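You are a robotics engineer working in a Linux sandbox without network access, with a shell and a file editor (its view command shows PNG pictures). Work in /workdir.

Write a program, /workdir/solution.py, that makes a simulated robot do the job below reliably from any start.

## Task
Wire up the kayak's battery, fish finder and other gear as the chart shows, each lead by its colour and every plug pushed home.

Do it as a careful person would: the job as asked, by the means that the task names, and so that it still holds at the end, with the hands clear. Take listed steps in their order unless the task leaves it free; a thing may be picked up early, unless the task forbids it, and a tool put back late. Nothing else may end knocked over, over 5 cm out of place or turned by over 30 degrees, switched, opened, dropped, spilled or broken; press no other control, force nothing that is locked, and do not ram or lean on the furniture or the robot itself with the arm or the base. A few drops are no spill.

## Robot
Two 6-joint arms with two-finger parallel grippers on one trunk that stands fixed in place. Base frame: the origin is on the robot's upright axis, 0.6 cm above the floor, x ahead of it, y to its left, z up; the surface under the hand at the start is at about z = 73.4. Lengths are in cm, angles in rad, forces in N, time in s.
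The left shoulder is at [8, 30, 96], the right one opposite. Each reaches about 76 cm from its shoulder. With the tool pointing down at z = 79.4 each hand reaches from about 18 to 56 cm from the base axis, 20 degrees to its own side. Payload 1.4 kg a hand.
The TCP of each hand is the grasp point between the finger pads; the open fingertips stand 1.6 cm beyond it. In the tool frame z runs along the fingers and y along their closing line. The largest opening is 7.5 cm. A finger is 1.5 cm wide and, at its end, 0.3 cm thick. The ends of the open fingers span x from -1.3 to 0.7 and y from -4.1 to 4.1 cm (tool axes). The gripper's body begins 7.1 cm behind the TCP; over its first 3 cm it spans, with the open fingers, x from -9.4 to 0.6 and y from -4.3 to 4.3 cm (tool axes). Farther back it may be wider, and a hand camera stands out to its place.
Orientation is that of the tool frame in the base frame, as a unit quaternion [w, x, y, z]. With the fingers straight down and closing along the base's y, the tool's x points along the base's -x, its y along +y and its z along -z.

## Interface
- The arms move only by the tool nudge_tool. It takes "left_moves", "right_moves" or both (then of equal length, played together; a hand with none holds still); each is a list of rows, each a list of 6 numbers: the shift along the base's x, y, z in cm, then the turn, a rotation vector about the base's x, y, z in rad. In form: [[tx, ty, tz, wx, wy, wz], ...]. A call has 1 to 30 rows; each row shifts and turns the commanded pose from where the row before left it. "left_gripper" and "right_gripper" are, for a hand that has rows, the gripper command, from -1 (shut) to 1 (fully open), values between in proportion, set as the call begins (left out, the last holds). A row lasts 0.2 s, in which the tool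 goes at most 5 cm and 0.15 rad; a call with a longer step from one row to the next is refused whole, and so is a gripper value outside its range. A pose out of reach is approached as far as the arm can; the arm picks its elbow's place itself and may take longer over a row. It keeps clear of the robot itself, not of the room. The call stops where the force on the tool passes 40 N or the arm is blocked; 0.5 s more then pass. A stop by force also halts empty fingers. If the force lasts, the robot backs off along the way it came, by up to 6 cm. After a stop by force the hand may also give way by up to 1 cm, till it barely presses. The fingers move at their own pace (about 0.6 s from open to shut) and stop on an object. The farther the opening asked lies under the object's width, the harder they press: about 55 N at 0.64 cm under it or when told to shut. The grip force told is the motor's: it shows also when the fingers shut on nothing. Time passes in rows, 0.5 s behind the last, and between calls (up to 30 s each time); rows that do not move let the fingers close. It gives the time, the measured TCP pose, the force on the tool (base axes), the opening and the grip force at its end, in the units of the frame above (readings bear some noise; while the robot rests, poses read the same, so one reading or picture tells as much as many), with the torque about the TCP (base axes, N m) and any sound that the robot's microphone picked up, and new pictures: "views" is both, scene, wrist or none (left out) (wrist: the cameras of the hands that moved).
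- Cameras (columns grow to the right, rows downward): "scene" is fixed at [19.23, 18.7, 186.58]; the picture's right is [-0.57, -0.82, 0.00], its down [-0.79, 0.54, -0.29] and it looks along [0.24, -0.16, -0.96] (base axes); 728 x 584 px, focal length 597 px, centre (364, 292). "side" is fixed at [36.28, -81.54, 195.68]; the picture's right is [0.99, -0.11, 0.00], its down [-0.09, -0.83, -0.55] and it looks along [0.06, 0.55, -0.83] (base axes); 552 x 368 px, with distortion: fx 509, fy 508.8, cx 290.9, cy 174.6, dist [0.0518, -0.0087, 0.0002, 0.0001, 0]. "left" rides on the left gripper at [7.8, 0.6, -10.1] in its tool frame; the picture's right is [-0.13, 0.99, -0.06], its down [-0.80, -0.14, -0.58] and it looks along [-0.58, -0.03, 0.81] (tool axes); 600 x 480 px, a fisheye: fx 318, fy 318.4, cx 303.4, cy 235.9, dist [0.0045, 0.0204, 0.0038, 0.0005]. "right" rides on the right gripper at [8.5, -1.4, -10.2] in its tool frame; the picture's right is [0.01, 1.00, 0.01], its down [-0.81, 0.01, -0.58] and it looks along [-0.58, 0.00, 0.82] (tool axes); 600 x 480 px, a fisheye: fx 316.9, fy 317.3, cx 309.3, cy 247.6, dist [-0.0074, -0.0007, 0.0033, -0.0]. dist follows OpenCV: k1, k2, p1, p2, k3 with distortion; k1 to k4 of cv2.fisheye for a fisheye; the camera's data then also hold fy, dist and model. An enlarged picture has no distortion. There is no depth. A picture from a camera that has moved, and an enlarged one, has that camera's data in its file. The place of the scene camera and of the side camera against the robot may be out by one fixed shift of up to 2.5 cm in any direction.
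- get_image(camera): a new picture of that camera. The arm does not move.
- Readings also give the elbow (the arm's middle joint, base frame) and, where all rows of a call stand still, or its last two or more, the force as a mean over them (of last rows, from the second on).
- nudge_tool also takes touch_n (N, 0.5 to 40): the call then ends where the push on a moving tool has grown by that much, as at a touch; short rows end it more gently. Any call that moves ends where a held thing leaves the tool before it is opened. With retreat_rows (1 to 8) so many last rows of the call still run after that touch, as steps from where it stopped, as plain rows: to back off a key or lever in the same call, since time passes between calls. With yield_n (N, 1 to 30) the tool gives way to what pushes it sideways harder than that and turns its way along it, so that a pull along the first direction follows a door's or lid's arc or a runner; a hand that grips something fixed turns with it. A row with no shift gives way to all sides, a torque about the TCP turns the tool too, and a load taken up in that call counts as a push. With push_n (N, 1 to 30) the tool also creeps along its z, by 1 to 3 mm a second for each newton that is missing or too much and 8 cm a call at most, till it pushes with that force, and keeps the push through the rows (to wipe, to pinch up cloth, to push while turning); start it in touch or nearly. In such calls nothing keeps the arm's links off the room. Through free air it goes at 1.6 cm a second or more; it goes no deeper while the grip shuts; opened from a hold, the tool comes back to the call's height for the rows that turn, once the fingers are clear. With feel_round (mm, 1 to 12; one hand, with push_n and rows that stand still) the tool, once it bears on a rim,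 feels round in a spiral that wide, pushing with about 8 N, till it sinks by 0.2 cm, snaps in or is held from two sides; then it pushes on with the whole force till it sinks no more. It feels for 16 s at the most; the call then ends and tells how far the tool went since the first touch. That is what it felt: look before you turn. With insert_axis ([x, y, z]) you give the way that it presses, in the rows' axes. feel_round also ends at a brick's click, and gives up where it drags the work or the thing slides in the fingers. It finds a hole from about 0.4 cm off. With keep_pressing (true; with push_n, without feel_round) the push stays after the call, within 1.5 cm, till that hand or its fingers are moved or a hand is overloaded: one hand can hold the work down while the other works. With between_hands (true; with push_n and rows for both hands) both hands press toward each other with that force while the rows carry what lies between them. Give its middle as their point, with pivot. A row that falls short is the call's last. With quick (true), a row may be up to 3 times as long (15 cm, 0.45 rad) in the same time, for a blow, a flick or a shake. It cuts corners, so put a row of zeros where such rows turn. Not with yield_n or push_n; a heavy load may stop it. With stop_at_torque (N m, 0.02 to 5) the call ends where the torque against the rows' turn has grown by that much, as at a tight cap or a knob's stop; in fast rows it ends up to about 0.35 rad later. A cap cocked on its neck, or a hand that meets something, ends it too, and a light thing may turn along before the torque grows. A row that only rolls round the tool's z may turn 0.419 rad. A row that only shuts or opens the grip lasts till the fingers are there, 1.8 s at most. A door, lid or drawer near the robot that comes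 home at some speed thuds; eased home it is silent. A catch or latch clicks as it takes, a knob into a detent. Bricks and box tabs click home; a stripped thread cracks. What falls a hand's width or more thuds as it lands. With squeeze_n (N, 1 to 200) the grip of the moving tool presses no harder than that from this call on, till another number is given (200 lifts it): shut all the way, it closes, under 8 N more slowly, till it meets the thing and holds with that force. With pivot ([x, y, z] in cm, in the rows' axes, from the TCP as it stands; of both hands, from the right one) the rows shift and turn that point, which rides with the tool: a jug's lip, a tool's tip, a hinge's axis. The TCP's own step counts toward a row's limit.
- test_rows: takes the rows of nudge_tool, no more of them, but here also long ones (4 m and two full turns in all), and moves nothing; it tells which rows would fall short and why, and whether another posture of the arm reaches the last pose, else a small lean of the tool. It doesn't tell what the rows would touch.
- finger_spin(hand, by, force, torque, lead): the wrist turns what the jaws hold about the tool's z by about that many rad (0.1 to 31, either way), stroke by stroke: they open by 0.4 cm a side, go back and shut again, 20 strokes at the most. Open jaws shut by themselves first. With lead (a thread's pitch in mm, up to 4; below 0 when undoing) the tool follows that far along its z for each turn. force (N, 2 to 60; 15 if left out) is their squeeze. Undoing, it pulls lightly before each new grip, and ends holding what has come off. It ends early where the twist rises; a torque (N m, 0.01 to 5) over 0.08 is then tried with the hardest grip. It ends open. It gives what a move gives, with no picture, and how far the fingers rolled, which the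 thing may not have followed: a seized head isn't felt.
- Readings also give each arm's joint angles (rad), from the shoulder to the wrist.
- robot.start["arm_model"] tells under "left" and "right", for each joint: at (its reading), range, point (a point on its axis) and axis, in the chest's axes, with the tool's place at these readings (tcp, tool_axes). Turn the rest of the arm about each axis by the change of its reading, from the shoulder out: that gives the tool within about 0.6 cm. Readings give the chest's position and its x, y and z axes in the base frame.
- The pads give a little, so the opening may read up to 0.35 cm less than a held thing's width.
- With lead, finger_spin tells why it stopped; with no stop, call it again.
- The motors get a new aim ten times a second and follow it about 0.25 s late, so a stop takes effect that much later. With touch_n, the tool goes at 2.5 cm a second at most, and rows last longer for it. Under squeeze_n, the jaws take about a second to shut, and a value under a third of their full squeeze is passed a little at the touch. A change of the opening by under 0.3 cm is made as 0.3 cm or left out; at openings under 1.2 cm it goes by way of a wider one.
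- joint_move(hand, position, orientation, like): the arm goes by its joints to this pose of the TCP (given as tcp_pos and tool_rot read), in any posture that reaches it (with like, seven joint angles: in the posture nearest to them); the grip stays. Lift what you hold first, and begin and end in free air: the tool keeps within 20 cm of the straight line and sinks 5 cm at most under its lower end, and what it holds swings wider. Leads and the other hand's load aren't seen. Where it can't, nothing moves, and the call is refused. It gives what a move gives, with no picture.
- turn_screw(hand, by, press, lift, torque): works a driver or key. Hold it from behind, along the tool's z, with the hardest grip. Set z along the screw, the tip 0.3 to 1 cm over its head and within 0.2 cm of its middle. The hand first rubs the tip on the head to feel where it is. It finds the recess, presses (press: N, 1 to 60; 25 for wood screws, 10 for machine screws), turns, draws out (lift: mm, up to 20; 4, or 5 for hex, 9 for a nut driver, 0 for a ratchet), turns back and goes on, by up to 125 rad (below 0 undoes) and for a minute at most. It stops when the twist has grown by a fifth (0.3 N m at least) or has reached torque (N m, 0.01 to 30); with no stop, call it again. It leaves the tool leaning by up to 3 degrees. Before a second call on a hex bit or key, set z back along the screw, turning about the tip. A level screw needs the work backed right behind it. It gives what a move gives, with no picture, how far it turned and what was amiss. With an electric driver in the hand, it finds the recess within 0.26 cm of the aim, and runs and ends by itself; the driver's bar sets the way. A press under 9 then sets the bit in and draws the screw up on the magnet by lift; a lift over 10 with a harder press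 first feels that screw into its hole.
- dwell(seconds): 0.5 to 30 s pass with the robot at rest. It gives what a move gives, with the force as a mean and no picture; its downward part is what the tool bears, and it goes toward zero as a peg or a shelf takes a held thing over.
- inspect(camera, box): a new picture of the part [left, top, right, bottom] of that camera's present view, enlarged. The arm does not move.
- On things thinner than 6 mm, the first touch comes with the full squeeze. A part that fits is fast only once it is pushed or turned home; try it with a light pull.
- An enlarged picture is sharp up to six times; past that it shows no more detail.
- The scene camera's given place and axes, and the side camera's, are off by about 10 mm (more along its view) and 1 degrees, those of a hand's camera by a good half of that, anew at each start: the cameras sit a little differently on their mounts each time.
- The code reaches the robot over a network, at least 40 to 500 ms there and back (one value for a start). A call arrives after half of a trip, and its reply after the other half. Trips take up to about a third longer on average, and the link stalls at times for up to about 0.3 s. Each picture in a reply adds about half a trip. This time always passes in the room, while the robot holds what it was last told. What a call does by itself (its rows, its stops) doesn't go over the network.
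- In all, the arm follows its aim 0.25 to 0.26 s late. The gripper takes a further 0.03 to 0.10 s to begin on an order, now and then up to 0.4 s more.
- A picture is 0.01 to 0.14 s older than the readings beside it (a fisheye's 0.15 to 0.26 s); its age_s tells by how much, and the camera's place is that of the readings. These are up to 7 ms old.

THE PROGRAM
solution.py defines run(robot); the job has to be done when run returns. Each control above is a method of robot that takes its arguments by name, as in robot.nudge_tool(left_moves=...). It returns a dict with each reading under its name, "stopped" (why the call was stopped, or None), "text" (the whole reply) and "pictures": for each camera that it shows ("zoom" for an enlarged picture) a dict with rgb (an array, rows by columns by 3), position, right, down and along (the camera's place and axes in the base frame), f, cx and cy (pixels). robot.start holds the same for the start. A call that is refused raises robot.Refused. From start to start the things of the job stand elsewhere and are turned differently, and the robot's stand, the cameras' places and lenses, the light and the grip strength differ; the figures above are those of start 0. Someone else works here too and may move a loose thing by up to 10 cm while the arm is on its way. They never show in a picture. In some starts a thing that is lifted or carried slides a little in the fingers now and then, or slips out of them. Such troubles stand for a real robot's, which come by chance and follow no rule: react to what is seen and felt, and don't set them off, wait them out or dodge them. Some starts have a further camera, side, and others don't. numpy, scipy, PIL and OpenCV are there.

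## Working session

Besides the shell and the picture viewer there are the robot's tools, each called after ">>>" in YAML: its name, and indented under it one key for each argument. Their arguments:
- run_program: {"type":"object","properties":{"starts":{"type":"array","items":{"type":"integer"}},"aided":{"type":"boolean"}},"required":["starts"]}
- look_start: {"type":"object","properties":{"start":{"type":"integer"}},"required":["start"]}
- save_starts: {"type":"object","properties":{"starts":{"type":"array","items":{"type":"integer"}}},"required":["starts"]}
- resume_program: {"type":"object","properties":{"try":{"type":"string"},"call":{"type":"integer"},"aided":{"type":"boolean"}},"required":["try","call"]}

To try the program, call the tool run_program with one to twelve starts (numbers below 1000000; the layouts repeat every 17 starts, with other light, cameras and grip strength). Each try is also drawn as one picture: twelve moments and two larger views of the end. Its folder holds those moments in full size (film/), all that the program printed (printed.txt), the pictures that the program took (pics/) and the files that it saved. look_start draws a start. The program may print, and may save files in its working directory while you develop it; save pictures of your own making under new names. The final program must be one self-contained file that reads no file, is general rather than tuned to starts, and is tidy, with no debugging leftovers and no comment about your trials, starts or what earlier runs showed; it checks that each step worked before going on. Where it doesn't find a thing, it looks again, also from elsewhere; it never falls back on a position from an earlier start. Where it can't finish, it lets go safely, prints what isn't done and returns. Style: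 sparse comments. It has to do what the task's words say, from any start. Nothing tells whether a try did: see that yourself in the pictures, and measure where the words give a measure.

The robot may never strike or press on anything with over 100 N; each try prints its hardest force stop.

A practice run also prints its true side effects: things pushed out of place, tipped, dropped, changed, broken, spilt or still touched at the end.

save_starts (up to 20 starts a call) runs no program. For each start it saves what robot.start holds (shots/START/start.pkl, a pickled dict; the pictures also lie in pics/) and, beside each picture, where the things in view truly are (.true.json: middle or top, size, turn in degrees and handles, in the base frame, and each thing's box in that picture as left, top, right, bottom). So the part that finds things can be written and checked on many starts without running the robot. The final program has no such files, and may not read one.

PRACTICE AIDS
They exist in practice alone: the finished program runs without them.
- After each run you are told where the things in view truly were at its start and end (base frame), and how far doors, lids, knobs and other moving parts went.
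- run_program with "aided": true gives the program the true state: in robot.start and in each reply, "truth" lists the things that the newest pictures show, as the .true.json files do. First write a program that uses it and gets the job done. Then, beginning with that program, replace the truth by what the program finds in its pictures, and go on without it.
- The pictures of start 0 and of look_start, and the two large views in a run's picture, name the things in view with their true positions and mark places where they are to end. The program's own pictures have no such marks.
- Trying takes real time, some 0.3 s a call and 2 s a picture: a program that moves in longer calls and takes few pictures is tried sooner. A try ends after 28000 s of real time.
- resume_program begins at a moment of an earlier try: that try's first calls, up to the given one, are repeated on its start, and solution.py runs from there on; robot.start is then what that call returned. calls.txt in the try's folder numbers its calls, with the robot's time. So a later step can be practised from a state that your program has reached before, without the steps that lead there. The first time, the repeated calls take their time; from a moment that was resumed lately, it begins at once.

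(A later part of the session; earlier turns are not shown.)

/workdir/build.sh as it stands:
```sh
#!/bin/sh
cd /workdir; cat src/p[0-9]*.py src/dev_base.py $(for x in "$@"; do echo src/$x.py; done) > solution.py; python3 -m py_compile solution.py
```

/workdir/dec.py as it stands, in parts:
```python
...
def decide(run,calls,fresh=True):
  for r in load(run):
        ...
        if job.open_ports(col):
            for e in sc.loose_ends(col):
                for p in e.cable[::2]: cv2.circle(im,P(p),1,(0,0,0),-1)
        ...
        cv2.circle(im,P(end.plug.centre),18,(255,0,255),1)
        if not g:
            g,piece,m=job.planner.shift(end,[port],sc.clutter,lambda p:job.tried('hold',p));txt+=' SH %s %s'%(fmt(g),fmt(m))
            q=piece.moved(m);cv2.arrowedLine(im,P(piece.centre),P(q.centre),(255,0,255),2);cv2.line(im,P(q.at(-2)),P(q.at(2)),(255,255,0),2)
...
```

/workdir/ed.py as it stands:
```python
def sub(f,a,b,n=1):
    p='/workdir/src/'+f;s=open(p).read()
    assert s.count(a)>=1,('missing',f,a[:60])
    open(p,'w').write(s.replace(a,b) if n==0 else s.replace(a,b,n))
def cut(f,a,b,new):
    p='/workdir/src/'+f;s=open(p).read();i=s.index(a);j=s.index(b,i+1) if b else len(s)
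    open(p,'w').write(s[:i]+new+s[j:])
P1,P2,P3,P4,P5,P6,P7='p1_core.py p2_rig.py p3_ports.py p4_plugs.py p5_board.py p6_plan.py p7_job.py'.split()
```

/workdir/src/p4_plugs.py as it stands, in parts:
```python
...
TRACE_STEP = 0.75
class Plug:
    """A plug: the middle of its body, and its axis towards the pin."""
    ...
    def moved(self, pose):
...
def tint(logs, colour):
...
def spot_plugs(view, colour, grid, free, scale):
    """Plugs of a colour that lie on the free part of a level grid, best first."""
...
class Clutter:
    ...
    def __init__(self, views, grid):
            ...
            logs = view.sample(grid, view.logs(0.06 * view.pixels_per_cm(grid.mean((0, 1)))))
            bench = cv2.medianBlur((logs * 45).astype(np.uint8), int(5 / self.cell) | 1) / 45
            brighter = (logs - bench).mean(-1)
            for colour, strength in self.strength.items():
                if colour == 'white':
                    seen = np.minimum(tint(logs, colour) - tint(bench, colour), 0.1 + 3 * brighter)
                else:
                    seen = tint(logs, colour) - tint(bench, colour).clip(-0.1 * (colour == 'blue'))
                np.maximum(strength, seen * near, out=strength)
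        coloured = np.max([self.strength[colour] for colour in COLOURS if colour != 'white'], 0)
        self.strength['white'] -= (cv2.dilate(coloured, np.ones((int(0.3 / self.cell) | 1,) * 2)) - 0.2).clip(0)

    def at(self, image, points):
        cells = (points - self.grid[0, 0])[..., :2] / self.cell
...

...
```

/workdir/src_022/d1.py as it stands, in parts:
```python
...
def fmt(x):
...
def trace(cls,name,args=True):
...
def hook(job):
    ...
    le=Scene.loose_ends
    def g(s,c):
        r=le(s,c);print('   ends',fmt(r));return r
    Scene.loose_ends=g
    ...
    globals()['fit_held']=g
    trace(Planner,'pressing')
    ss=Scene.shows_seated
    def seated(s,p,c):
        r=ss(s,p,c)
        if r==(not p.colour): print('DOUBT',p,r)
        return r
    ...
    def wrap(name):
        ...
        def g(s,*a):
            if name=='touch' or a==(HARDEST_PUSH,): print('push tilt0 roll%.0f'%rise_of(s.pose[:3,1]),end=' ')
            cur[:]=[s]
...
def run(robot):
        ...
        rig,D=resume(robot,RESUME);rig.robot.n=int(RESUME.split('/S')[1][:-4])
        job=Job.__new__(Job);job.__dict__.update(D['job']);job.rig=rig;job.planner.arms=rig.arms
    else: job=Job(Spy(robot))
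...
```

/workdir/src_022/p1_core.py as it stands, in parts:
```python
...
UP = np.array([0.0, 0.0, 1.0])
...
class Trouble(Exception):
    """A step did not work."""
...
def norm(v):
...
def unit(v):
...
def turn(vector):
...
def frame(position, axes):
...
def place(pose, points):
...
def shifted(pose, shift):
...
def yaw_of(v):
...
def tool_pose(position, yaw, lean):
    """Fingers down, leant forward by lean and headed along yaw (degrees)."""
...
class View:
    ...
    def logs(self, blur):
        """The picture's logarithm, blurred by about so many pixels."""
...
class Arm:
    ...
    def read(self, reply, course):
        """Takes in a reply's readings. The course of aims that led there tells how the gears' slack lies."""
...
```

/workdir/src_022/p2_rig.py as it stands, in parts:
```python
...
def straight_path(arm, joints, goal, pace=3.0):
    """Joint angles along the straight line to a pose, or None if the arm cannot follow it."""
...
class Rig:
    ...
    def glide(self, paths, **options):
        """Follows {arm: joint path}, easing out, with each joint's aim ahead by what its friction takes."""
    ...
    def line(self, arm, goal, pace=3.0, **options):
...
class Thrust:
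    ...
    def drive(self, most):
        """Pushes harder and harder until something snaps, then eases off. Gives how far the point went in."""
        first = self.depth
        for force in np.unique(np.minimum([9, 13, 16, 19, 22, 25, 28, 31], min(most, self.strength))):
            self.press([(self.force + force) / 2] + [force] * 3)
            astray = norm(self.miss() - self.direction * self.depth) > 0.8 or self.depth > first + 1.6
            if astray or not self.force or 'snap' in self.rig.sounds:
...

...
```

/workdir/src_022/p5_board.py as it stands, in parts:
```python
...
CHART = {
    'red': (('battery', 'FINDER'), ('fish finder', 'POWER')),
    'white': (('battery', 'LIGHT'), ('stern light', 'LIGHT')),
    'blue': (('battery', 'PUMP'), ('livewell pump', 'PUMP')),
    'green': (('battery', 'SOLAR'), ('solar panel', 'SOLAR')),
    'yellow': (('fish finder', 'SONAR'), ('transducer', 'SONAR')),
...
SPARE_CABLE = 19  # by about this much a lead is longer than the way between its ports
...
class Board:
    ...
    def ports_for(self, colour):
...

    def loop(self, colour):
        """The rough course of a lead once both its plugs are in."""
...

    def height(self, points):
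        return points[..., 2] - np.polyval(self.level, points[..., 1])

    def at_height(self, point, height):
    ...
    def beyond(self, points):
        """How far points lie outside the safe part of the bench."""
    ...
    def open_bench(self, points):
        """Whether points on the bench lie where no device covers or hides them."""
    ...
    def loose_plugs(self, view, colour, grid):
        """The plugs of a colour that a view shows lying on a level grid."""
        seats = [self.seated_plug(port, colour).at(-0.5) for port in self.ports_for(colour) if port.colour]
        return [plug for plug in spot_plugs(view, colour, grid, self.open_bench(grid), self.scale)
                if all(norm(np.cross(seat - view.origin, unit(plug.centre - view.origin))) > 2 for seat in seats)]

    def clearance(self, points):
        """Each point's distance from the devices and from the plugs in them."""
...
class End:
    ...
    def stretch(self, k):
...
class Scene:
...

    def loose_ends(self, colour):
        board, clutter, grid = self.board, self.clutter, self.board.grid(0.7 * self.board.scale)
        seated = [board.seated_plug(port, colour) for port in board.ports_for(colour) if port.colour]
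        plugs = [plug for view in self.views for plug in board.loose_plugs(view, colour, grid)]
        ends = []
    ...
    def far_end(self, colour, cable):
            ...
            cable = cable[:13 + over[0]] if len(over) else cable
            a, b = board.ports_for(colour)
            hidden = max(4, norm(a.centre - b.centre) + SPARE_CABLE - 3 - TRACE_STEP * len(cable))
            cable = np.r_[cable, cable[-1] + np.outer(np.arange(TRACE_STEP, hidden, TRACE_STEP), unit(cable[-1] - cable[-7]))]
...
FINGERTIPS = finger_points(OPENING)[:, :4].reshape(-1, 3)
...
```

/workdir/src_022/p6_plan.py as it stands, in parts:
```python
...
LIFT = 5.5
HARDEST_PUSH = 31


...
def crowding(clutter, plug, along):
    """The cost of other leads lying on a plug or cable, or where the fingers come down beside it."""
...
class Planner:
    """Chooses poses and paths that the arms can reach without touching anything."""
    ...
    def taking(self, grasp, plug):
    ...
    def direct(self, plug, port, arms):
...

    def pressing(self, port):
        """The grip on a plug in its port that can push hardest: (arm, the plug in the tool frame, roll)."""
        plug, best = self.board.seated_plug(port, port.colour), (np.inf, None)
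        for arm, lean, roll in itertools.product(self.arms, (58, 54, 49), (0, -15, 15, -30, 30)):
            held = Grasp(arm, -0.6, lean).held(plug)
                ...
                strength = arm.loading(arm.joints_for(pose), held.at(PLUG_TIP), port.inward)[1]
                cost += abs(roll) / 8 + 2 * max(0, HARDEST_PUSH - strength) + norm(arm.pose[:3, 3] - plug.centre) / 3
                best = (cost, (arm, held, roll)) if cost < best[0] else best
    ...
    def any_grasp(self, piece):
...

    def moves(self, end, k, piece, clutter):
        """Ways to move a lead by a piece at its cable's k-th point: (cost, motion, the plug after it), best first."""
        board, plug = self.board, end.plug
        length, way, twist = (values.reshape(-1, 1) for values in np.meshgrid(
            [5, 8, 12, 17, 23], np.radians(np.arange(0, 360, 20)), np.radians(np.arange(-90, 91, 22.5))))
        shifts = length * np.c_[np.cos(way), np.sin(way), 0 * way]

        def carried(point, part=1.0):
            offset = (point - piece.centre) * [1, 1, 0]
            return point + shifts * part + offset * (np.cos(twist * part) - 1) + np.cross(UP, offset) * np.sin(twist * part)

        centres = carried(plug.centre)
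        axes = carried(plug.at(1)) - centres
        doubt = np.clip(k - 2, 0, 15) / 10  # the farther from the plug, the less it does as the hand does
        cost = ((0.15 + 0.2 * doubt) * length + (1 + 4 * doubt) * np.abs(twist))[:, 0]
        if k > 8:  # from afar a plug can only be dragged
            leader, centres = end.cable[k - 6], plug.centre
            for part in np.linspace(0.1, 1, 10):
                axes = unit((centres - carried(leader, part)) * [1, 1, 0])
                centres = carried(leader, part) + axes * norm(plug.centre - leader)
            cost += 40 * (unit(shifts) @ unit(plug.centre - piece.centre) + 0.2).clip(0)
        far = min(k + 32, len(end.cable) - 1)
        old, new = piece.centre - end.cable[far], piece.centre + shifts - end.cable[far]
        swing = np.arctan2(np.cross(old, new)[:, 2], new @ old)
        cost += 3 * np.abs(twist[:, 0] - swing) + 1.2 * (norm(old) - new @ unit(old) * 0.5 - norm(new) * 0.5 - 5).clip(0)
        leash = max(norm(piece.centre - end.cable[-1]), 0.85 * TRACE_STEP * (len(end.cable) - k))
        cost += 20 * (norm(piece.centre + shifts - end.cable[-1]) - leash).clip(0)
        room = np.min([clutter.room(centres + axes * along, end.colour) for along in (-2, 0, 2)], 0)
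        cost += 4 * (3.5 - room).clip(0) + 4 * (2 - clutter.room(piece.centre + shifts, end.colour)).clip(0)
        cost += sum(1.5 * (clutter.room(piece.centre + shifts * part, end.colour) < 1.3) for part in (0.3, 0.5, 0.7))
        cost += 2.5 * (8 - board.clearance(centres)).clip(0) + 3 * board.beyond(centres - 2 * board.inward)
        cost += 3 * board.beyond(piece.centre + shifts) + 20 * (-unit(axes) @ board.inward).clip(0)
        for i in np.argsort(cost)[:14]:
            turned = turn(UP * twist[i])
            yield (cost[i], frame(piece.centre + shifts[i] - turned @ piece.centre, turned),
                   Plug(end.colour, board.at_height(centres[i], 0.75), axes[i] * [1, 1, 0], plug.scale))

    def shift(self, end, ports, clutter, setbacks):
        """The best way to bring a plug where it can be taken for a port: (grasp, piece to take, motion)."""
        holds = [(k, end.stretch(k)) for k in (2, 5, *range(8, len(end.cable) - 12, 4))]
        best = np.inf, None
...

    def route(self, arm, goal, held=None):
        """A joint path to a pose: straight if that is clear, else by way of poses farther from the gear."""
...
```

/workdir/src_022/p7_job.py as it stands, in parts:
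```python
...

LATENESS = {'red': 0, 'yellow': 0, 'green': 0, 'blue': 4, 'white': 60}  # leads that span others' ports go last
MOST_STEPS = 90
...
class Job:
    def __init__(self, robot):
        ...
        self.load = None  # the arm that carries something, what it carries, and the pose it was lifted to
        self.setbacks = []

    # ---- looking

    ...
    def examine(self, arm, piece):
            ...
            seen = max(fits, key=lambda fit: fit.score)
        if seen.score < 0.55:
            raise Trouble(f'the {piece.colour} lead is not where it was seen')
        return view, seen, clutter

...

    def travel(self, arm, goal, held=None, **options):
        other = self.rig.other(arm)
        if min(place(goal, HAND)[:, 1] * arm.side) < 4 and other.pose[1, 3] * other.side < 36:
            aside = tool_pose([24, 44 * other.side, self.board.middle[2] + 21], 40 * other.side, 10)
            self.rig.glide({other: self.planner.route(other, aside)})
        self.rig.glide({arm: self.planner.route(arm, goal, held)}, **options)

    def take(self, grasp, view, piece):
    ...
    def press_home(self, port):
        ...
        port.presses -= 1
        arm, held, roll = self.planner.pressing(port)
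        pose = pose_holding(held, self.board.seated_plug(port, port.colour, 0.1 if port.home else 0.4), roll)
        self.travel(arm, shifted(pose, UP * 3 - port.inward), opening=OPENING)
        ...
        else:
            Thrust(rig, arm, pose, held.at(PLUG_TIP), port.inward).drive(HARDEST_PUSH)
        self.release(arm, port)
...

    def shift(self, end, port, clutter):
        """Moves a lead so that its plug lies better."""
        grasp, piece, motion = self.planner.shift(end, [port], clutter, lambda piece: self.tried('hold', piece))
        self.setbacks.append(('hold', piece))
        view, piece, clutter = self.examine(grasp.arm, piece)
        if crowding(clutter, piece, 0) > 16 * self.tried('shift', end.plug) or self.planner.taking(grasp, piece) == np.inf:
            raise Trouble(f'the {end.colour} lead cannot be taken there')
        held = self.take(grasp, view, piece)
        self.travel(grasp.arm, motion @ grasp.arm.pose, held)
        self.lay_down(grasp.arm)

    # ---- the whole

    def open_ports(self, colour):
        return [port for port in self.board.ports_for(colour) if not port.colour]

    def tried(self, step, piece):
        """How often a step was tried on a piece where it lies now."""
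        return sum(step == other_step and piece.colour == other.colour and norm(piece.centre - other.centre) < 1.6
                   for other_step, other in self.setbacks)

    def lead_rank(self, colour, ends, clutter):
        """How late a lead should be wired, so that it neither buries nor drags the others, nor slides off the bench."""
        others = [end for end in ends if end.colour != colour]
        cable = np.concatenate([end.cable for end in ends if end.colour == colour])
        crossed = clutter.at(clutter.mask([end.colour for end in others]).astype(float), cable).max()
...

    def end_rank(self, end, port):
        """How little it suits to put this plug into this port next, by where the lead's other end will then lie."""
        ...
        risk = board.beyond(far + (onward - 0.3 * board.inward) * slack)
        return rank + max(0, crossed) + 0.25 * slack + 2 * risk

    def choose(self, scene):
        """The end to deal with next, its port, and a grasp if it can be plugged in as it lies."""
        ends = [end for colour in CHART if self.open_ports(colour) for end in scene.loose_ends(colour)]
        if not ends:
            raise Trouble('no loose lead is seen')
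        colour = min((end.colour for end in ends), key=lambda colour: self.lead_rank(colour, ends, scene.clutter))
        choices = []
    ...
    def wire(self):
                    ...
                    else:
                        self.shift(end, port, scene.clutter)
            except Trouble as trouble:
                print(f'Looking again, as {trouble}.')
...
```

View /workdir/tmp/lk2.png

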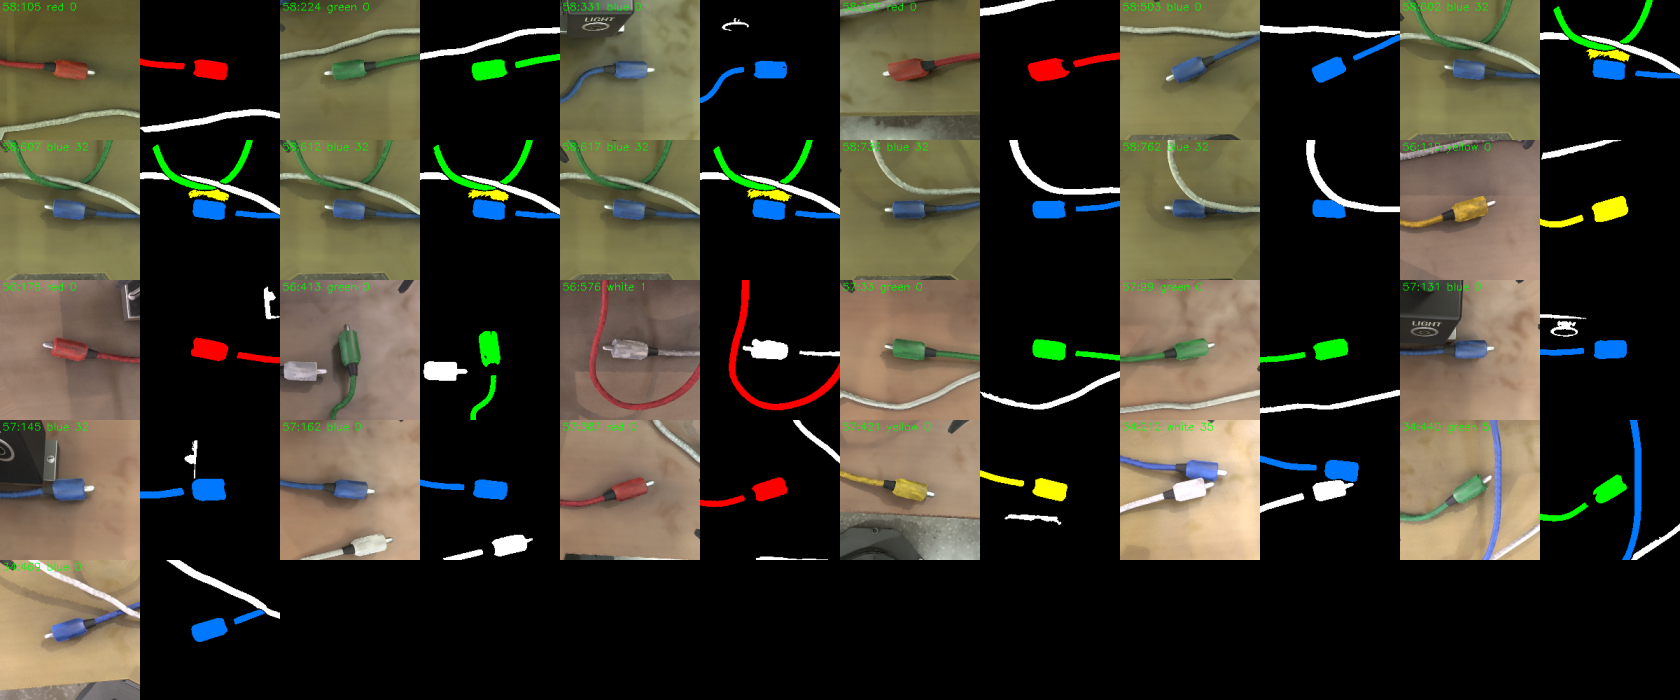

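View /workdir/tmp/lk.png

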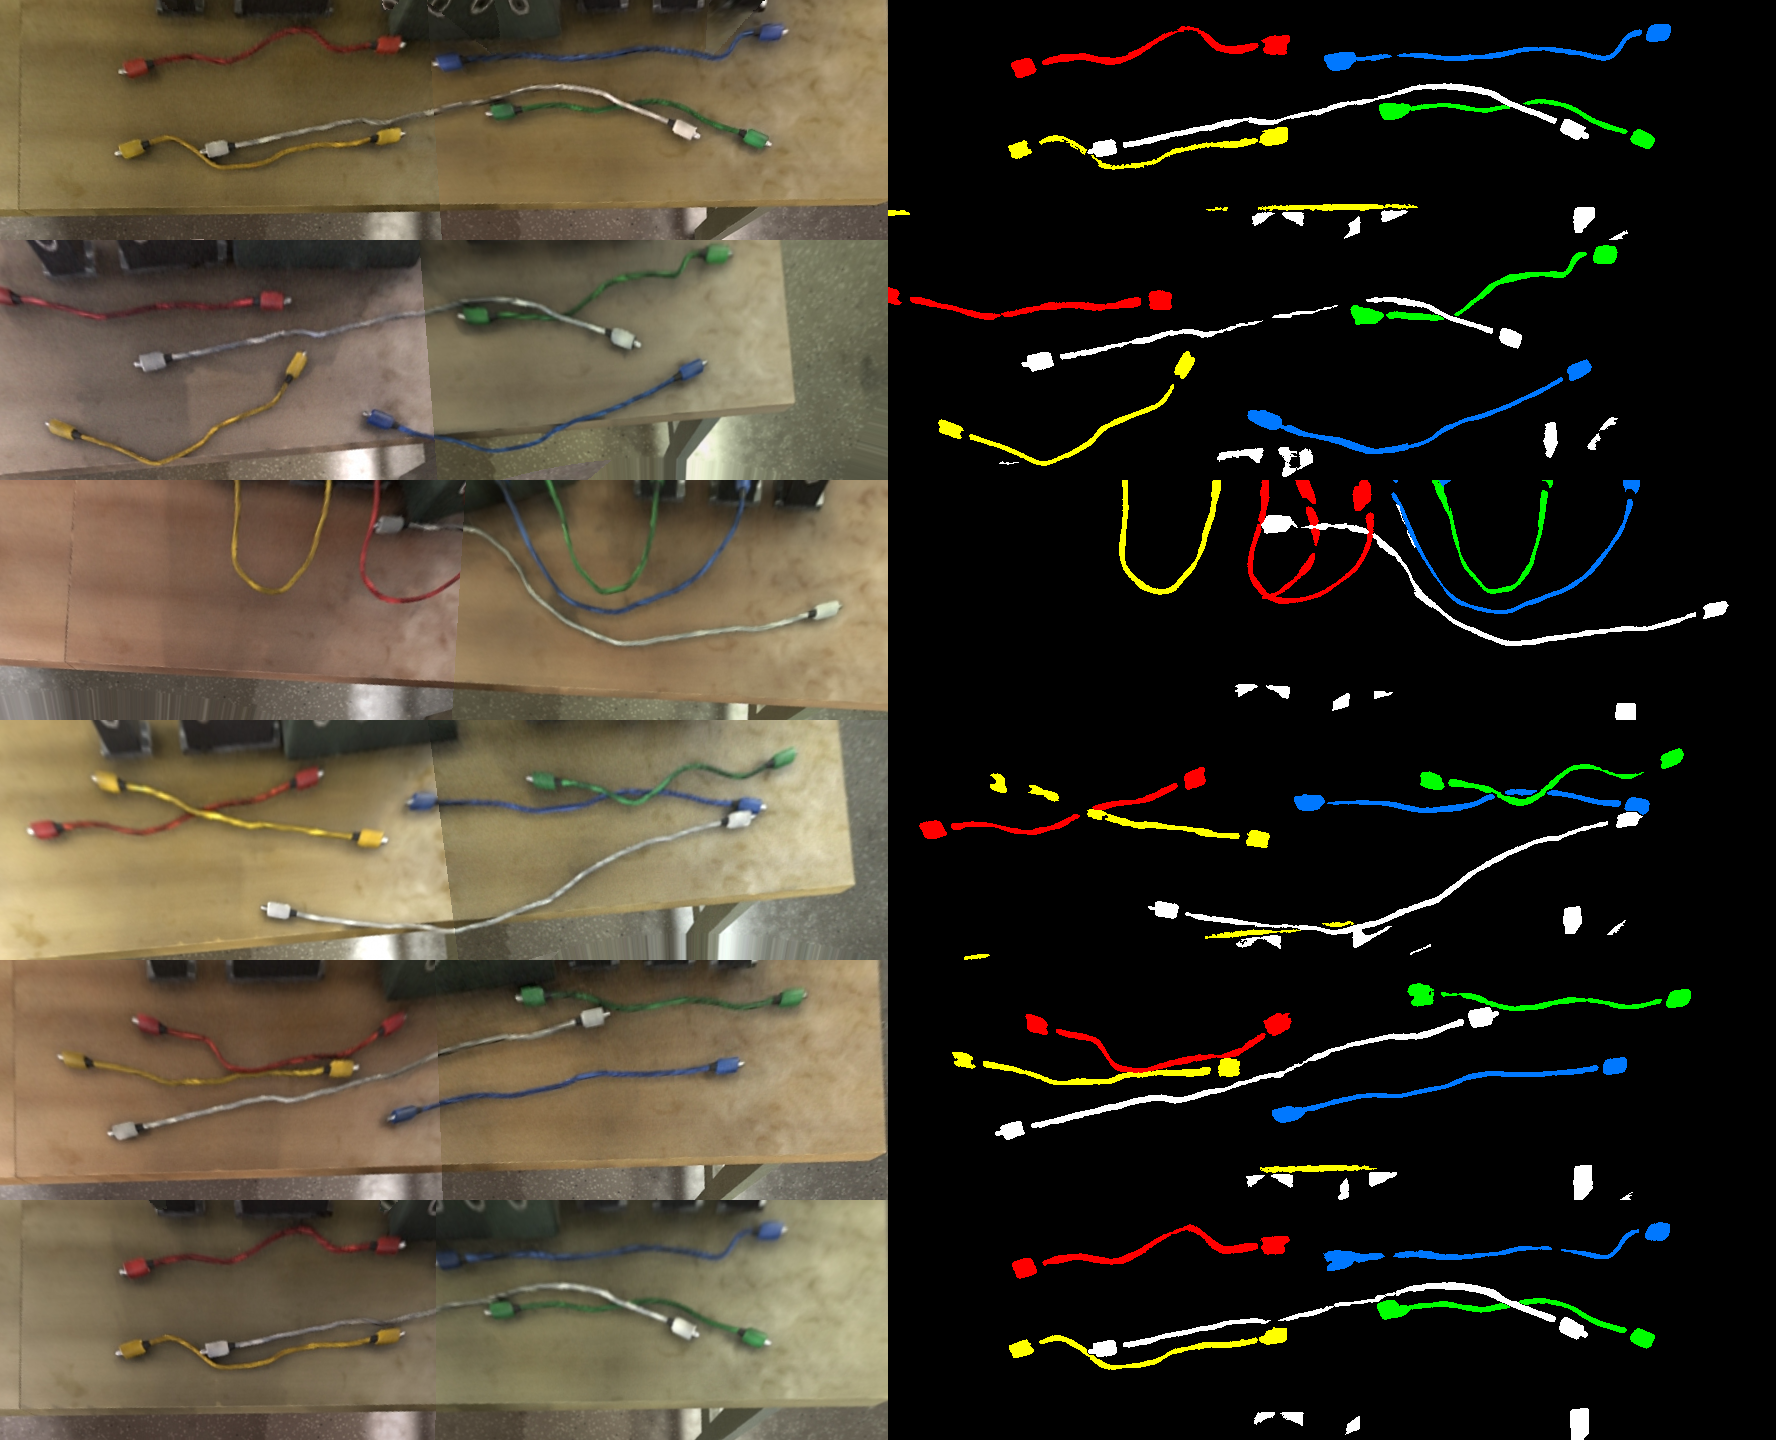

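```bash
cd /workdir && cat > tmp/e.py <<'E'
from ed import *
cut(P4,"            bench = cv2.medianBlur((logs * 45)","        coloured = np.max(",'''            for colour, strength in self.strength.items():
                seen = tint(logs, colour)
                if colour == 'white':
                    seen = np.minimum(seen - self.usual(seen), 0.1 + 3 * (logs.mean(-1) - self.usual(logs.mean(-1))))
                else:
                    seen -= self.usual(seen).clip(-0.1 * (colour == 'blue'))
                np.maximum(strength, seen * near, out=strength)
''')
sub(P4,"    def at(self, image, points):",'''    def usual(self, image):
        low = np.median(image) - 2
        return cv2.medianBlur(((image - low) * 64 + 0.5).clip(0, 255).astype(np.uint8), int(6 / self.cell) | 1) / 64 + low

    def at(self, image, points):''')
# board
cut(P5,"    def loop(self, colour):","    def height(self, points):",'''    def lead_length(self, colour):
        a, b = self.ports_for(colour)
        return norm(a.centre - b.centre) + SPARE_CABLE

''')
cut(P5,"        return [plug for plug in spot_plugs(view, colour, grid, self.open_bench(grid), self.scale)","    def clearance(self",'''        return [plug for plug in spot_plugs(view, colour, grid, self.open_bench(grid) & (self.beyond(grid) < 6), self.scale)
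                if all(norm(np.cross(seat - view.origin, unit(plug.centre - view.origin))) > 2 for seat in seats)
                and self.clearance(np.linspace(plug.centre, view.origin, 50)).min() > -0.8]

''')
sub(P5,"""            a, b = board.ports_for(colour)
            hidden = max(4, norm(a.centre - b.centre) + SPARE_CABLE - 3 - TRACE_STEP * len(cable))""","""            hidden = max(4, board.lead_length(colour) - 3 - TRACE_STEP * len(cable))""")
sub(P5,"def loose_ends(self, colour):","def loose_ends(self, colour, mistaken):")
sub(P5,"for plug in board.loose_plugs(view, colour, grid)]","for plug in board.loose_plugs(view, colour, grid) if not mistaken(plug)]")
# planner
sub(P6,"HARDEST_PUSH = 31\n","")
sub(P6,'''def pressing(self, port):
        """The grip on a plug in its port that can push hardest:''','''def pressing(self, port, force):
        """The best grip on a plug in its port to push it so hard:''')
sub(P6,"(58, 54, 49), (0, -15, 15, -30, 30)):","(62, 58, 54, 49), (0, -15, 15, -30, 30, -42, 42)):")
sub(P6,"2 * max(0, HARDEST_PUSH - strength)","2 * max(0, force - strength)")
cut(P6,"    def moves(self, end, k","    def route(self",'''    def moves(self, end, k, piece, clutter):
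        """Ways to move a lead by a piece at its cable's k-th point: (cost, motion, the plug after it), best first."""
        board, plug, far = self.board, end.plug, end.cable[-1]
        length, way, bend = (values.ravel() for values in np.meshgrid(
            [3, 5, 8, 12, 17], np.radians(np.arange(0, 360, 20)), np.radians([0, -20, 20, -45, 45, -80, 80])))
        shifts = length[:, None] * np.c_[np.cos(way), np.sin(way), 0 * way]
        goals = piece.centre + shifts
        pivot = end.cable[min(k + 32, len(end.cable) - 1)]
        old, new = piece.centre - pivot, goals - pivot
        swing = np.arctan2(np.cross(old, new)[:, 2], new @ old)
        twist = 1.2 * swing + bend

        def carried(point, angle, part=1.0):
            offset, angle = (point - piece.centre) * [1, 1, 0], angle[:, None] * part
            return point + shifts * part + offset * (np.cos(angle) - 1) + np.cross(UP, offset) * np.sin(angle)

        centres = dragged = carried(plug.centre, twist)
        axes = carried(plug.at(1), twist) - centres
        if k > 8:  # from afar a plug may turn with the hand or be dragged after it
            leader, dragged = end.cable[k - 6], plug.centre
            for part in np.linspace(0.1, 1, 10):
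                ahead = carried(leader, twist, part)
                dragged = ahead + unit(dragged - ahead) * norm(plug.centre - leader)
        doubt = np.clip(k - 2, 0, 20) / 10
        cost = (0.15 + 0.2 * doubt) * length + (4 + 8 * doubt) * np.abs(bend) + 2 * np.abs(swing)
        slack = norm(old) - (new @ unit(old) + norm(new)) / 2
        cost += 1.2 * (slack - 5).clip(0)
        if any(port.colour for port in board.ports_for(end.colour)):
            leash = max(norm(piece.centre - far), 0.85 * TRACE_STEP * (len(end.cable) - k))
            cost += 20 * (norm(goals - far) - leash).clip(0)
        else:
            pushed = far + np.outer(slack.clip(0), unit(far - end.cable[-8]))
            swung = far + (carried(far, twist) - far) * np.clip((40 + k - len(end.cable)) / 25, 0, 1)
            cost += sum(4 * (board.beyond(points) - board.beyond(far)).clip(0) for points in (pushed, swung))
            cost += 3 * (3 - board.clearance(pushed)).clip(0) * (slack > 1)
        for points in (centres, dragged):
            room = np.min([clutter.room(points + axes * along, end.colour) for along in (-2, 0, 2)], 0)
            cost += 2 * (3.5 - room).clip(0) + 1.2 * (7 - board.clearance(points)).clip(0)
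        outcomes = [centres, dragged, goals, *(carried(plug.centre, swing * part) for part in (0.5, 2.2))]
        cost += sum(1.5 * board.beyond(points - 1.5 * board.inward) ** 1.5 for points in outcomes)
        cost += 4 * (2 - clutter.room(goals, end.colour)).clip(0) + 20 * (-unit(axes) @ board.inward - 0.2).clip(0)
        cost += sum(1.5 * (clutter.room(piece.centre + shifts * part, end.colour) < 1.3) for part in (0.3, 0.5, 0.7))
        for i in np.argsort(cost)[:14]:
            turned = turn(UP * twist[i])
            yield (cost[i], frame(goals[i] - turned @ piece.centre, turned),
                   Plug(end.colour, board.at_height((centres[i] + dragged[i]) / 2, 0.75), axes[i] * [1, 1, 0], plug.scale))

    def shift(self, end, port, clutter, setbacks):
        """The best way to bring a plug where it can be taken for a port: (grasp, piece to take, motion)."""
        holds = [(k, end.stretch(k)) for k in (2, 5, *range(8, len(end.cable) - 12, 4))]
        best = np.inf, None
        for k, piece in [(-3, end.plug)] * bool(end.plug.score) + holds:
            over = self.board.beyond(piece.centre) - (2.5 if k > 0 else 4.5)
            base = 0.35 * k + crowding(clutter, piece, 0) + 12 * setbacks(piece) + 15 * max(0, over)
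            cost, grasp = self.any_grasp(piece) if base + 5 < best[0] and over < 2 else (np.inf, None)
            for extra, motion, plug in self.moves(end, k, piece, clutter) if grasp else []:
                extra += base + cost
                if extra < best[0]:
                    extra += 0.3 * self.taking(grasp, piece.moved(motion))
                if extra + 2 < best[0]:
                    extra += 0.4 * min(35, self.direct(plug, port, self.arms)[0])
                    best = (extra, (grasp, piece, motion)) if extra < best[0] else best
        if not best[1]:
            raise Trouble(f'the {end.colour} lead cannot be moved')
        return best[1]

    def sweep(self, end, clutter, attempt):
        """A stroke of shut fingertips round a lead's port and along the bench, which pushes the lead back from the edge.

        Gives the arm and its poses.
        """
        board = self.board
        port, other = sorted(board.ports_for(end.colour), key=lambda port: not port.colour)
        along, depth = np.cross(UP, board.inward), board.front(port.centre)
        strokes = []
        for way, front in itertools.product((1, -1), (20.5, 18, 15.5)):
            out = front - depth
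            curve = [(-13 * np.sin(t), out * np.cos(t)) for t in np.linspace(1.75, 0.1, 16)]
            curve += [(aside, out) for aside in np.arange(0, np.sqrt(board.lead_length(end.colour) ** 2 - out ** 2) + 5, 2)]
            points = port.centre + np.array(curve) @ [along * way, -board.inward]
            near = norm((points[:, None] - end.cable)[..., :2]).min(1) < 3
            points = points[max(0, near.argmax() - 1):]
            cost = (np.sum(clutter.room(points, end.colour) < 1.2) + 10 * max(0, board.beyond(points).max() - 2.5)
                    + 0.4 * abs(front - 17) + 6 * ((other.centre - port.centre) @ along * way < 0))
            for arm, lean in itertools.product(self.arms, (15, 0)):
                poses = [tool_pose(point, yaw_of(point - arm.points[0]) / 2, lean) for point in points]
                poses = [shifted(pose, -UP * (board.height(place(pose, FINGERTIPS)).min() + 0.2)) for pose in poses]
                strokes.append((cost + self.cost(arm, poses) + (not lean), arm, poses))
        strokes = sorted((stroke for stroke in strokes if stroke[0] < np.inf), key=lambda stroke: stroke[0])
        if not strokes:
            raise Trouble(f'the {end.colour} lead cannot be brought back from the edge')
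        return strokes[2 * attempt % len(strokes)][1:]

''')
sub(P2,"[9, 13, 16, 19, 22, 25, 28, 31], min(most","[9, 13, 16, 19, 22, 25, 28, 31, 35], min(most")
sub(P2,"self.depth > first + 1.6","self.depth > first + 1.3")
# job
sub(P7,"LATENESS = {'red': 0, 'yellow': 0, 'green': 0, 'blue': 4, 'white': 60}  # leads that span others' ports go last","ORDER = ['green', 'blue', 'white', 'red', 'yellow']  # inner loops first; each second plug then falls clear of the loops")
sub(P7,"        arm, held, roll = self.planner.pressing(port)\n","        force = 31 if port.presses > 2 or port.home or port.device == 'battery' else 35\n        arm, held, roll = self.planner.pressing(port, force)\n")
sub(P7,".drive(HARDEST_PUSH)",".drive(force)")
sub(P7,"""        if seen.score < 0.55:
""","""        if seen.score < 0.55:
            self.setbacks.append(('find', piece))
""")
cut(P7,"    def shift(self, end, port, clutter):","    # ---- the whole",'''    def shift(self, end, port, clutter):
        """Moves a lead so that its plug lies better."""
        grasp, piece, motion = self.planner.shift(end, port, clutter, lambda piece: self.tried('hold', piece))
        goal = shifted(grasp.pose(piece.moved(motion)), UP * LIFT)
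        self.setbacks.append(('hold', piece))
        view, piece, clutter = self.examine(grasp.arm, piece)
        if crowding(clutter, piece, 0) > 16 * self.tried('shift', end.plug) or self.planner.taking(grasp, piece) == np.inf:
            raise Trouble(f'the {end.colour} lead cannot be taken there')
        self.travel(grasp.arm, goal, self.take(grasp, view, piece))
        self.lay_down(grasp.arm)

    def sweep(self, end, clutter):
        """Brings a lead that hangs from its port over the edge back onto the bench."""
        arm, poses = self.planner.sweep(end, clutter, self.sweeps[end.colour])
        self.sweeps[end.colour] += 1
        self.make_room(arm, poses[-1])
        self.travel(arm, shifted(poses[0], UP * LIFT), opening=0)
        self.rig.line(arm, poses[0], pace=1)
        path = [arm.joints]
        for pose in poses[1:]:
            path += straight_path(arm, path[-1], pose, 1.1) or []
        self.rig.glide({arm: path}, touch_n=16)
        self.rig.line(arm, shifted(poses[-1], UP * LIFT), pace=1.2)

''')
sub(P7,'''    def travel(self, arm, goal, held=None, **options):
        other''','''    def make_room(self, arm, goal):
        other''')
sub(P7,'''        self.rig.glide({arm: self.planner.route(arm, goal, held)}, **options)''','''
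    def travel(self, arm, goal, held=None, **options):
        self.make_room(arm, goal)
        self.rig.glide({arm: self.planner.route(arm, goal, held)}, **options)''')
sub(P7,"        self.setbacks = []\n","        self.setbacks = []\n        self.sweeps = dict.fromkeys(CHART, 0)\n")
cut(P7,"    def lead_rank(self","    def end_rank(",'''    def lead_rank(self, colour, ends):
        """How late a lead should be wired. One that is begun or may slide off goes first, one that gives trouble waits."""
        steps = sum(step in ('connect', 'shift') and piece.colour == colour for step, piece in self.setbacks)
        hanging = any(self.board.beyond(end.plug.centre) > 5 for end in ends if end.colour == colour)
        urgency = 5 if len(self.open_ports(colour)) == 1 else 10 * hanging
        return ORDER.index(colour) - urgency + 2 * max(0, steps - 8)

''')
sub(P7,"""        return rank + max(0, crossed) + 0.25 * slack + 2 * risk""","""        landing = port.centre[1] + np.sign(far[1] - port.centre[1]) * (board.lead_length(end.colour) - 9)
        looped = any(other.colour and abs(other.centre[1] - landing) < 6 for other in board.ports.values())
        return rank + max(0, crossed) + 0.25 * slack + 2 * risk + 6 * looped""")
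sub(P7,"""        ends = [end for colour in CHART if self.open_ports(colour) for end in scene.loose_ends(colour)]""","""        ends = [end for colour in CHART if self.open_ports(colour)
                for end in scene.loose_ends(colour, lambda plug: self.tried('find', plug) > (plug.score > 0.65))]""")
sub(P7,"self.lead_rank(colour, ends, scene.clutter)","self.lead_rank(colour, ends)")
sub(P7,"""                    else:
                        self.shift(end""","""                    elif len(self.open_ports(end.colour)) == 1 and self.board.beyond(end.plug.centre) > 2.5:
                        self.sweep(end, scene.clutter)
                    else:
                        self.shift(end""")
sub('d1.py',"def g(s,c):\n        r=le(s,c)","def g(s,*c):\n        r=le(s,*c)")
sub('d1.py',"a==(HARDEST_PUSH,)","a in((31,),(35,))")
sub('d1.py',"    trace(Planner,'pressing')","""    trace(Planner,'pressing')
    sw=Planner.sweep
    def g(s,e,*a):
        r=sw(s,e,*a);print('SWEEP',fmt(e),fmt(r[0]),r[1][0][:2,3].round(),r[1][-1][:2,3].round(),'front %.0f'%s.board.front(r[1][-1][:3,3]));return r
    Planner.sweep=g""")
E
python3 - < tmp/e.py && sed -i 's/sc.loose_ends(col)/sc.loose_ends(col,lambda p:0)/; s/job.planner.shift(end,\[port\]/job.planner.shift(end,port/' dec.py && python3 - <<'E'
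s=open('/workdir/dec.py').read()
s=s.replace("        if not g:\n","""        if not g and len(job.open_ports(end.colour))==1 and job.board.beyond(end.plug.centre)>2.5:
            a,ps=job.planner.sweep(end,sc.clutter,0);txt+=' SWEEP '+a.name
            for p in ps: cv2.circle(im,P(p[:3,3]),3,(255,0,255),-1)
        elif not g:
""")
open('/workdir/dec.py','w').write(s)
E
python3 tmp/w2.py; python3 dec.py 022_start57:78,121,185,362,532,562,614,735 021_start34:534 022_start56:234,437,27
```

```text
24
```

View /workdir/tmp/lk.png

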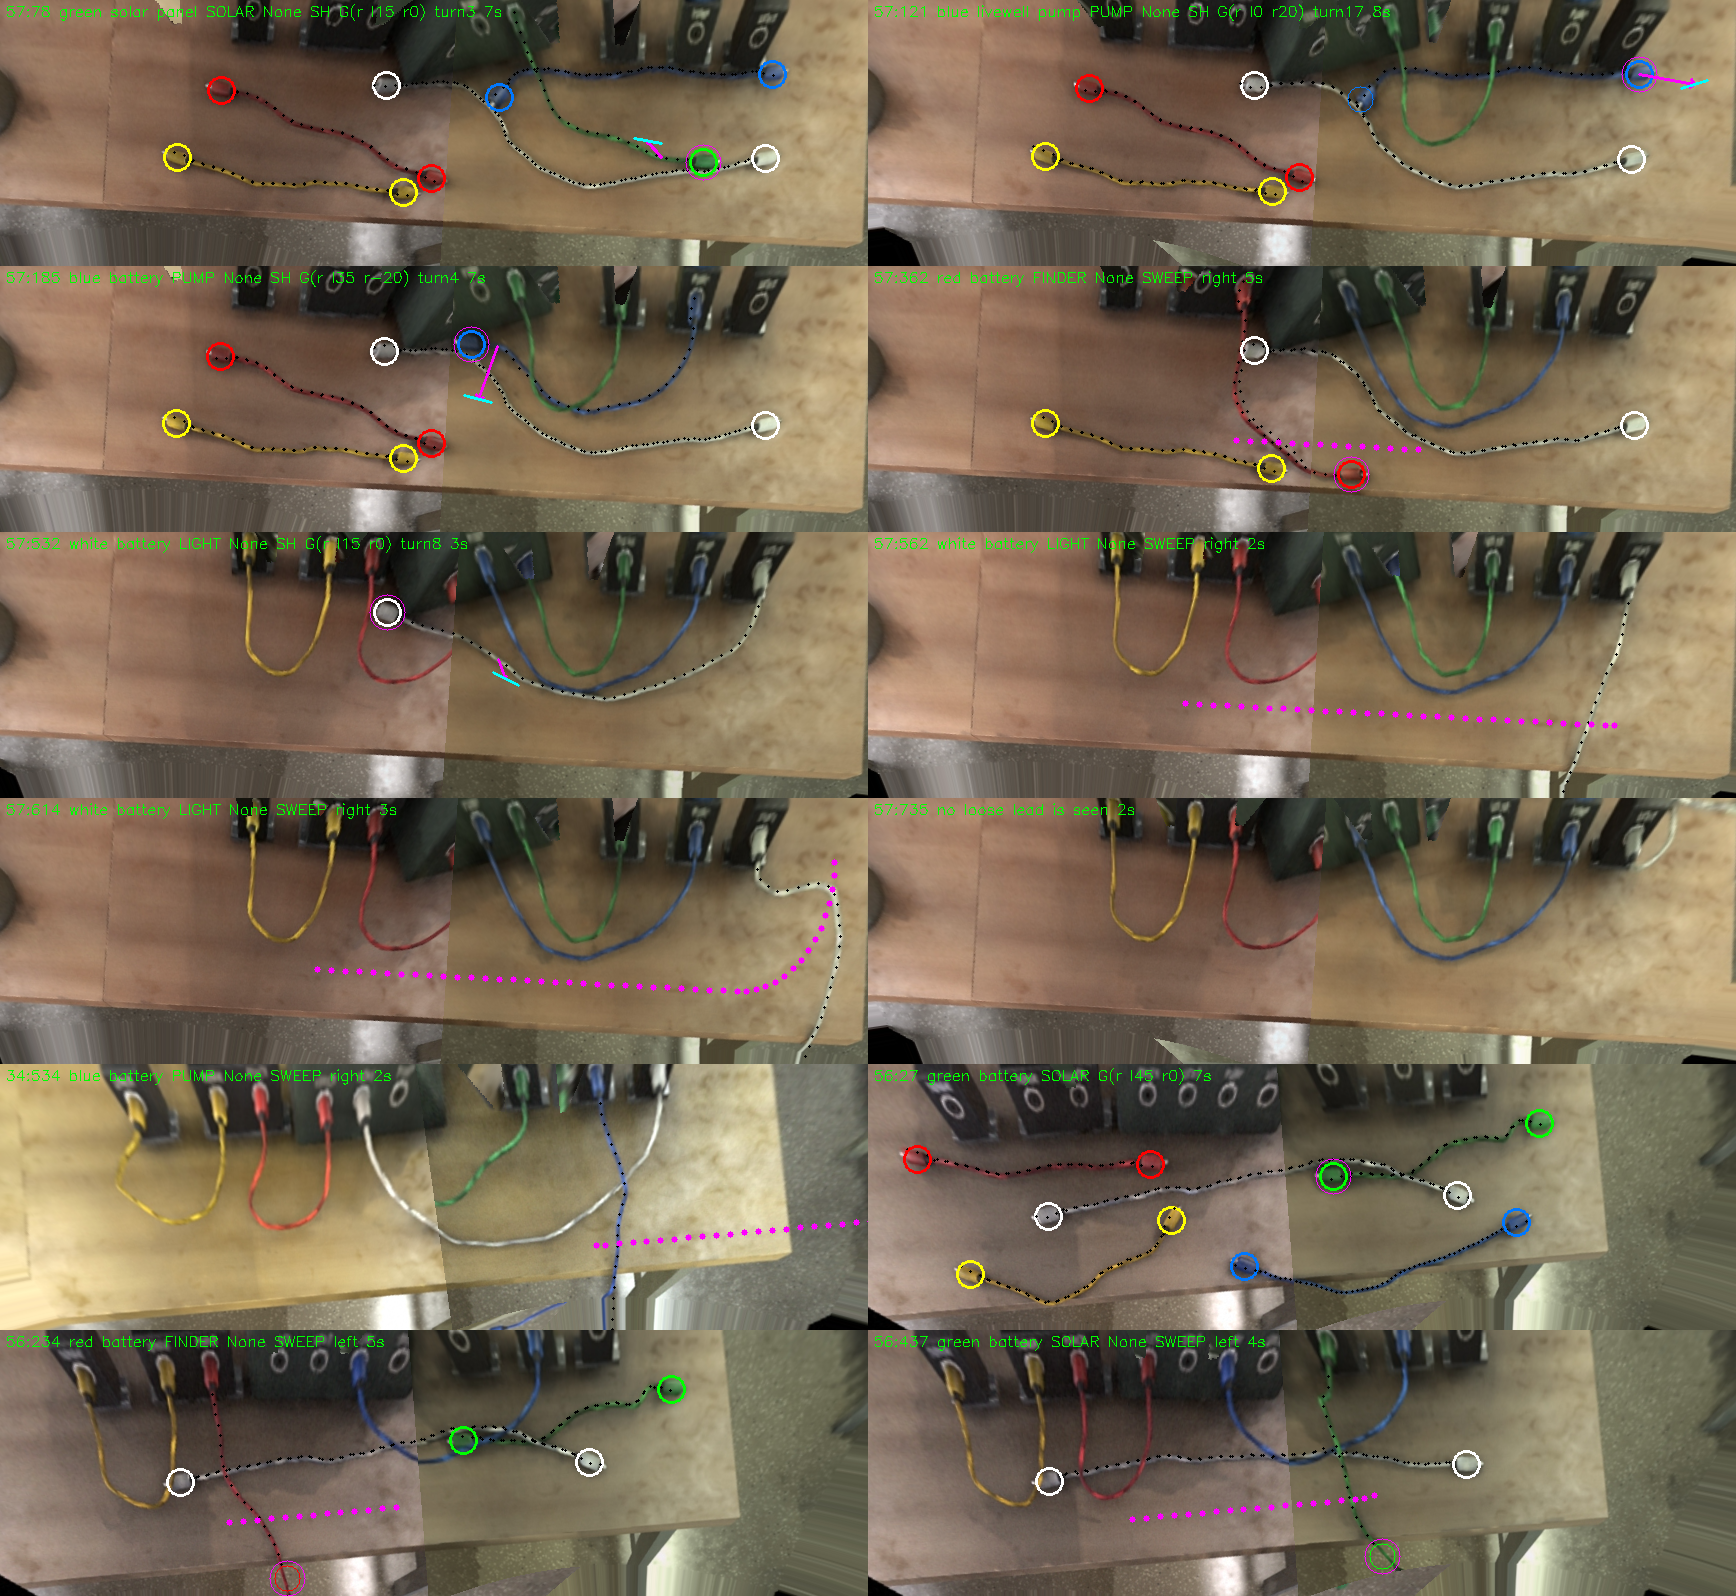

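```bash
cd /workdir && cat > tmp/e.py <<'E'
from ed import *
cut(P6,"            cost = (np.sum(clutter.room(points, end.colour) < 1.2)","        strokes = sorted(",'''            cost = (np.sum(clutter.room(points, end.colour) < 1.2) + 0.4 * abs(front - 17)
                    + 6 * ((other.centre - port.centre) @ along * way < 0))
            choices = [(np.inf,)]
            for arm, (lean, swing) in itertools.product(self.arms, ((15, 0), (0, 0), (-15, 0), (0, 50), (0, -50))):
                poses = [tool_pose(point, yaw_of(point - arm.points[0]) / 2 + swing, lean) for point in points]
                poses = [shifted(pose, -UP * (board.height(place(pose, FINGERTIPS)).min() + 0.2)) for pose in poses]
                if board.beyond(points).max() < 4:
                    choices.append((cost + self.cost(arm, poses) + (15 - lean) / 15, arm, poses))
            strokes.append(min(choices, key=lambda stroke: stroke[0]))
''')
sub('d1.py',"job.rig=rig;","job.rig=rig;job.__dict__.setdefault('sweeps',dict.fromkeys(CHART,0));job.load=None;")
E
python3 - < tmp/e.py && python3 dec.py 021_start34:534 022_start56:234,437 && cat > src/e10.py <<'E'
RESUME='022_start57/S562.pkl'
MOST_STEPS=6
E
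./build.sh d1 e10
```

```text
(no output)
```

>>> resume_program:
  try: "022_start57"
  call: 562

```text
start 57: the program ran to its end; ended at 1267 s after 59 calls; force stops 0; side effects: green lead is still touched; picture: runs/023_start57/film.png
truly, at the start (base frame, cm): white lead middle [37.9, -18.0, 74.5]; white plug middle [44.7, 7.6, 74.9], turned 13.0 degrees; white plug middle [35.5, -45.6, 74.9], turned -9.0 degrees; blue lead middle [47.9, -27.1, 74.5]; blue plug middle [43.6, -8.5, 74.9], turned 106.0 degrees; blue plug middle [48.2, -47.6, 74.9], turned -177.0 degrees; yellow lead middle [30.8, 21.0, 74.5]; yellow plug middle [33.6, 37.3, 74.9], turned -38.0 degrees; yellow plug middle [29.4, 4.5, 74.9], turned -150.0 degrees; green lead middle [36.9, -37.0, 74.8]; green plug middle [36.8, -21.1, 75.0], turned -98.0 degrees; green plug middle [39.3, -52.8, 74.9], turned 27.0 degrees; red lead middle [38.1, 15.8, 74.5]; red plug middle [43.5, 31.3, 74.9], turned -22.0 degrees; red plug middle [31.7, 0.6, 74.9], turned -69.0 degrees; kayak battery middle [54.4, -3.7, 82.9], turned -74.0 degrees
truly, at the end (base frame, cm): white lead middle [29.7, -33.6, 67.5]; white plug middle [27.4, -36.2, 43.2], turned 43.0 degrees; white plug middle [47.0, -43.2, 78.5], turned -140.0 degrees; blue lead middle [39.1, -21.8, 76.0]; blue plug middle [47.7, -8.4, 78.5], turned -23.0 degrees; blue plug middle [47.3, -35.3, 78.5], turned 115.0 degrees; yellow lead middle [39.8, 22.5, 77.8]; yellow plug middle [48.9, 27.1, 78.7], turned -154.0 degrees; yellow plug middle [48.4, 16.8, 78.6], turned 1.0 degrees; green lead middle [40.3, -20.8, 79.7]; green plug middle [49.0, -12.9, 78.5], turned -68.0 degrees; green plug middle [47.7, -25.9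, 78.5], turned -94.0 degrees; red lead middle [38.4, 6.9, 77.5]; red plug middle [48.3, 11.5, 78.6], turned 100.0 degrees; red plug middle [44.9, 0.7, 78.5], turned -78.0 degrees; kayak battery middle [54.6, -3.8, 82.9], turned -73.0 degrees
```

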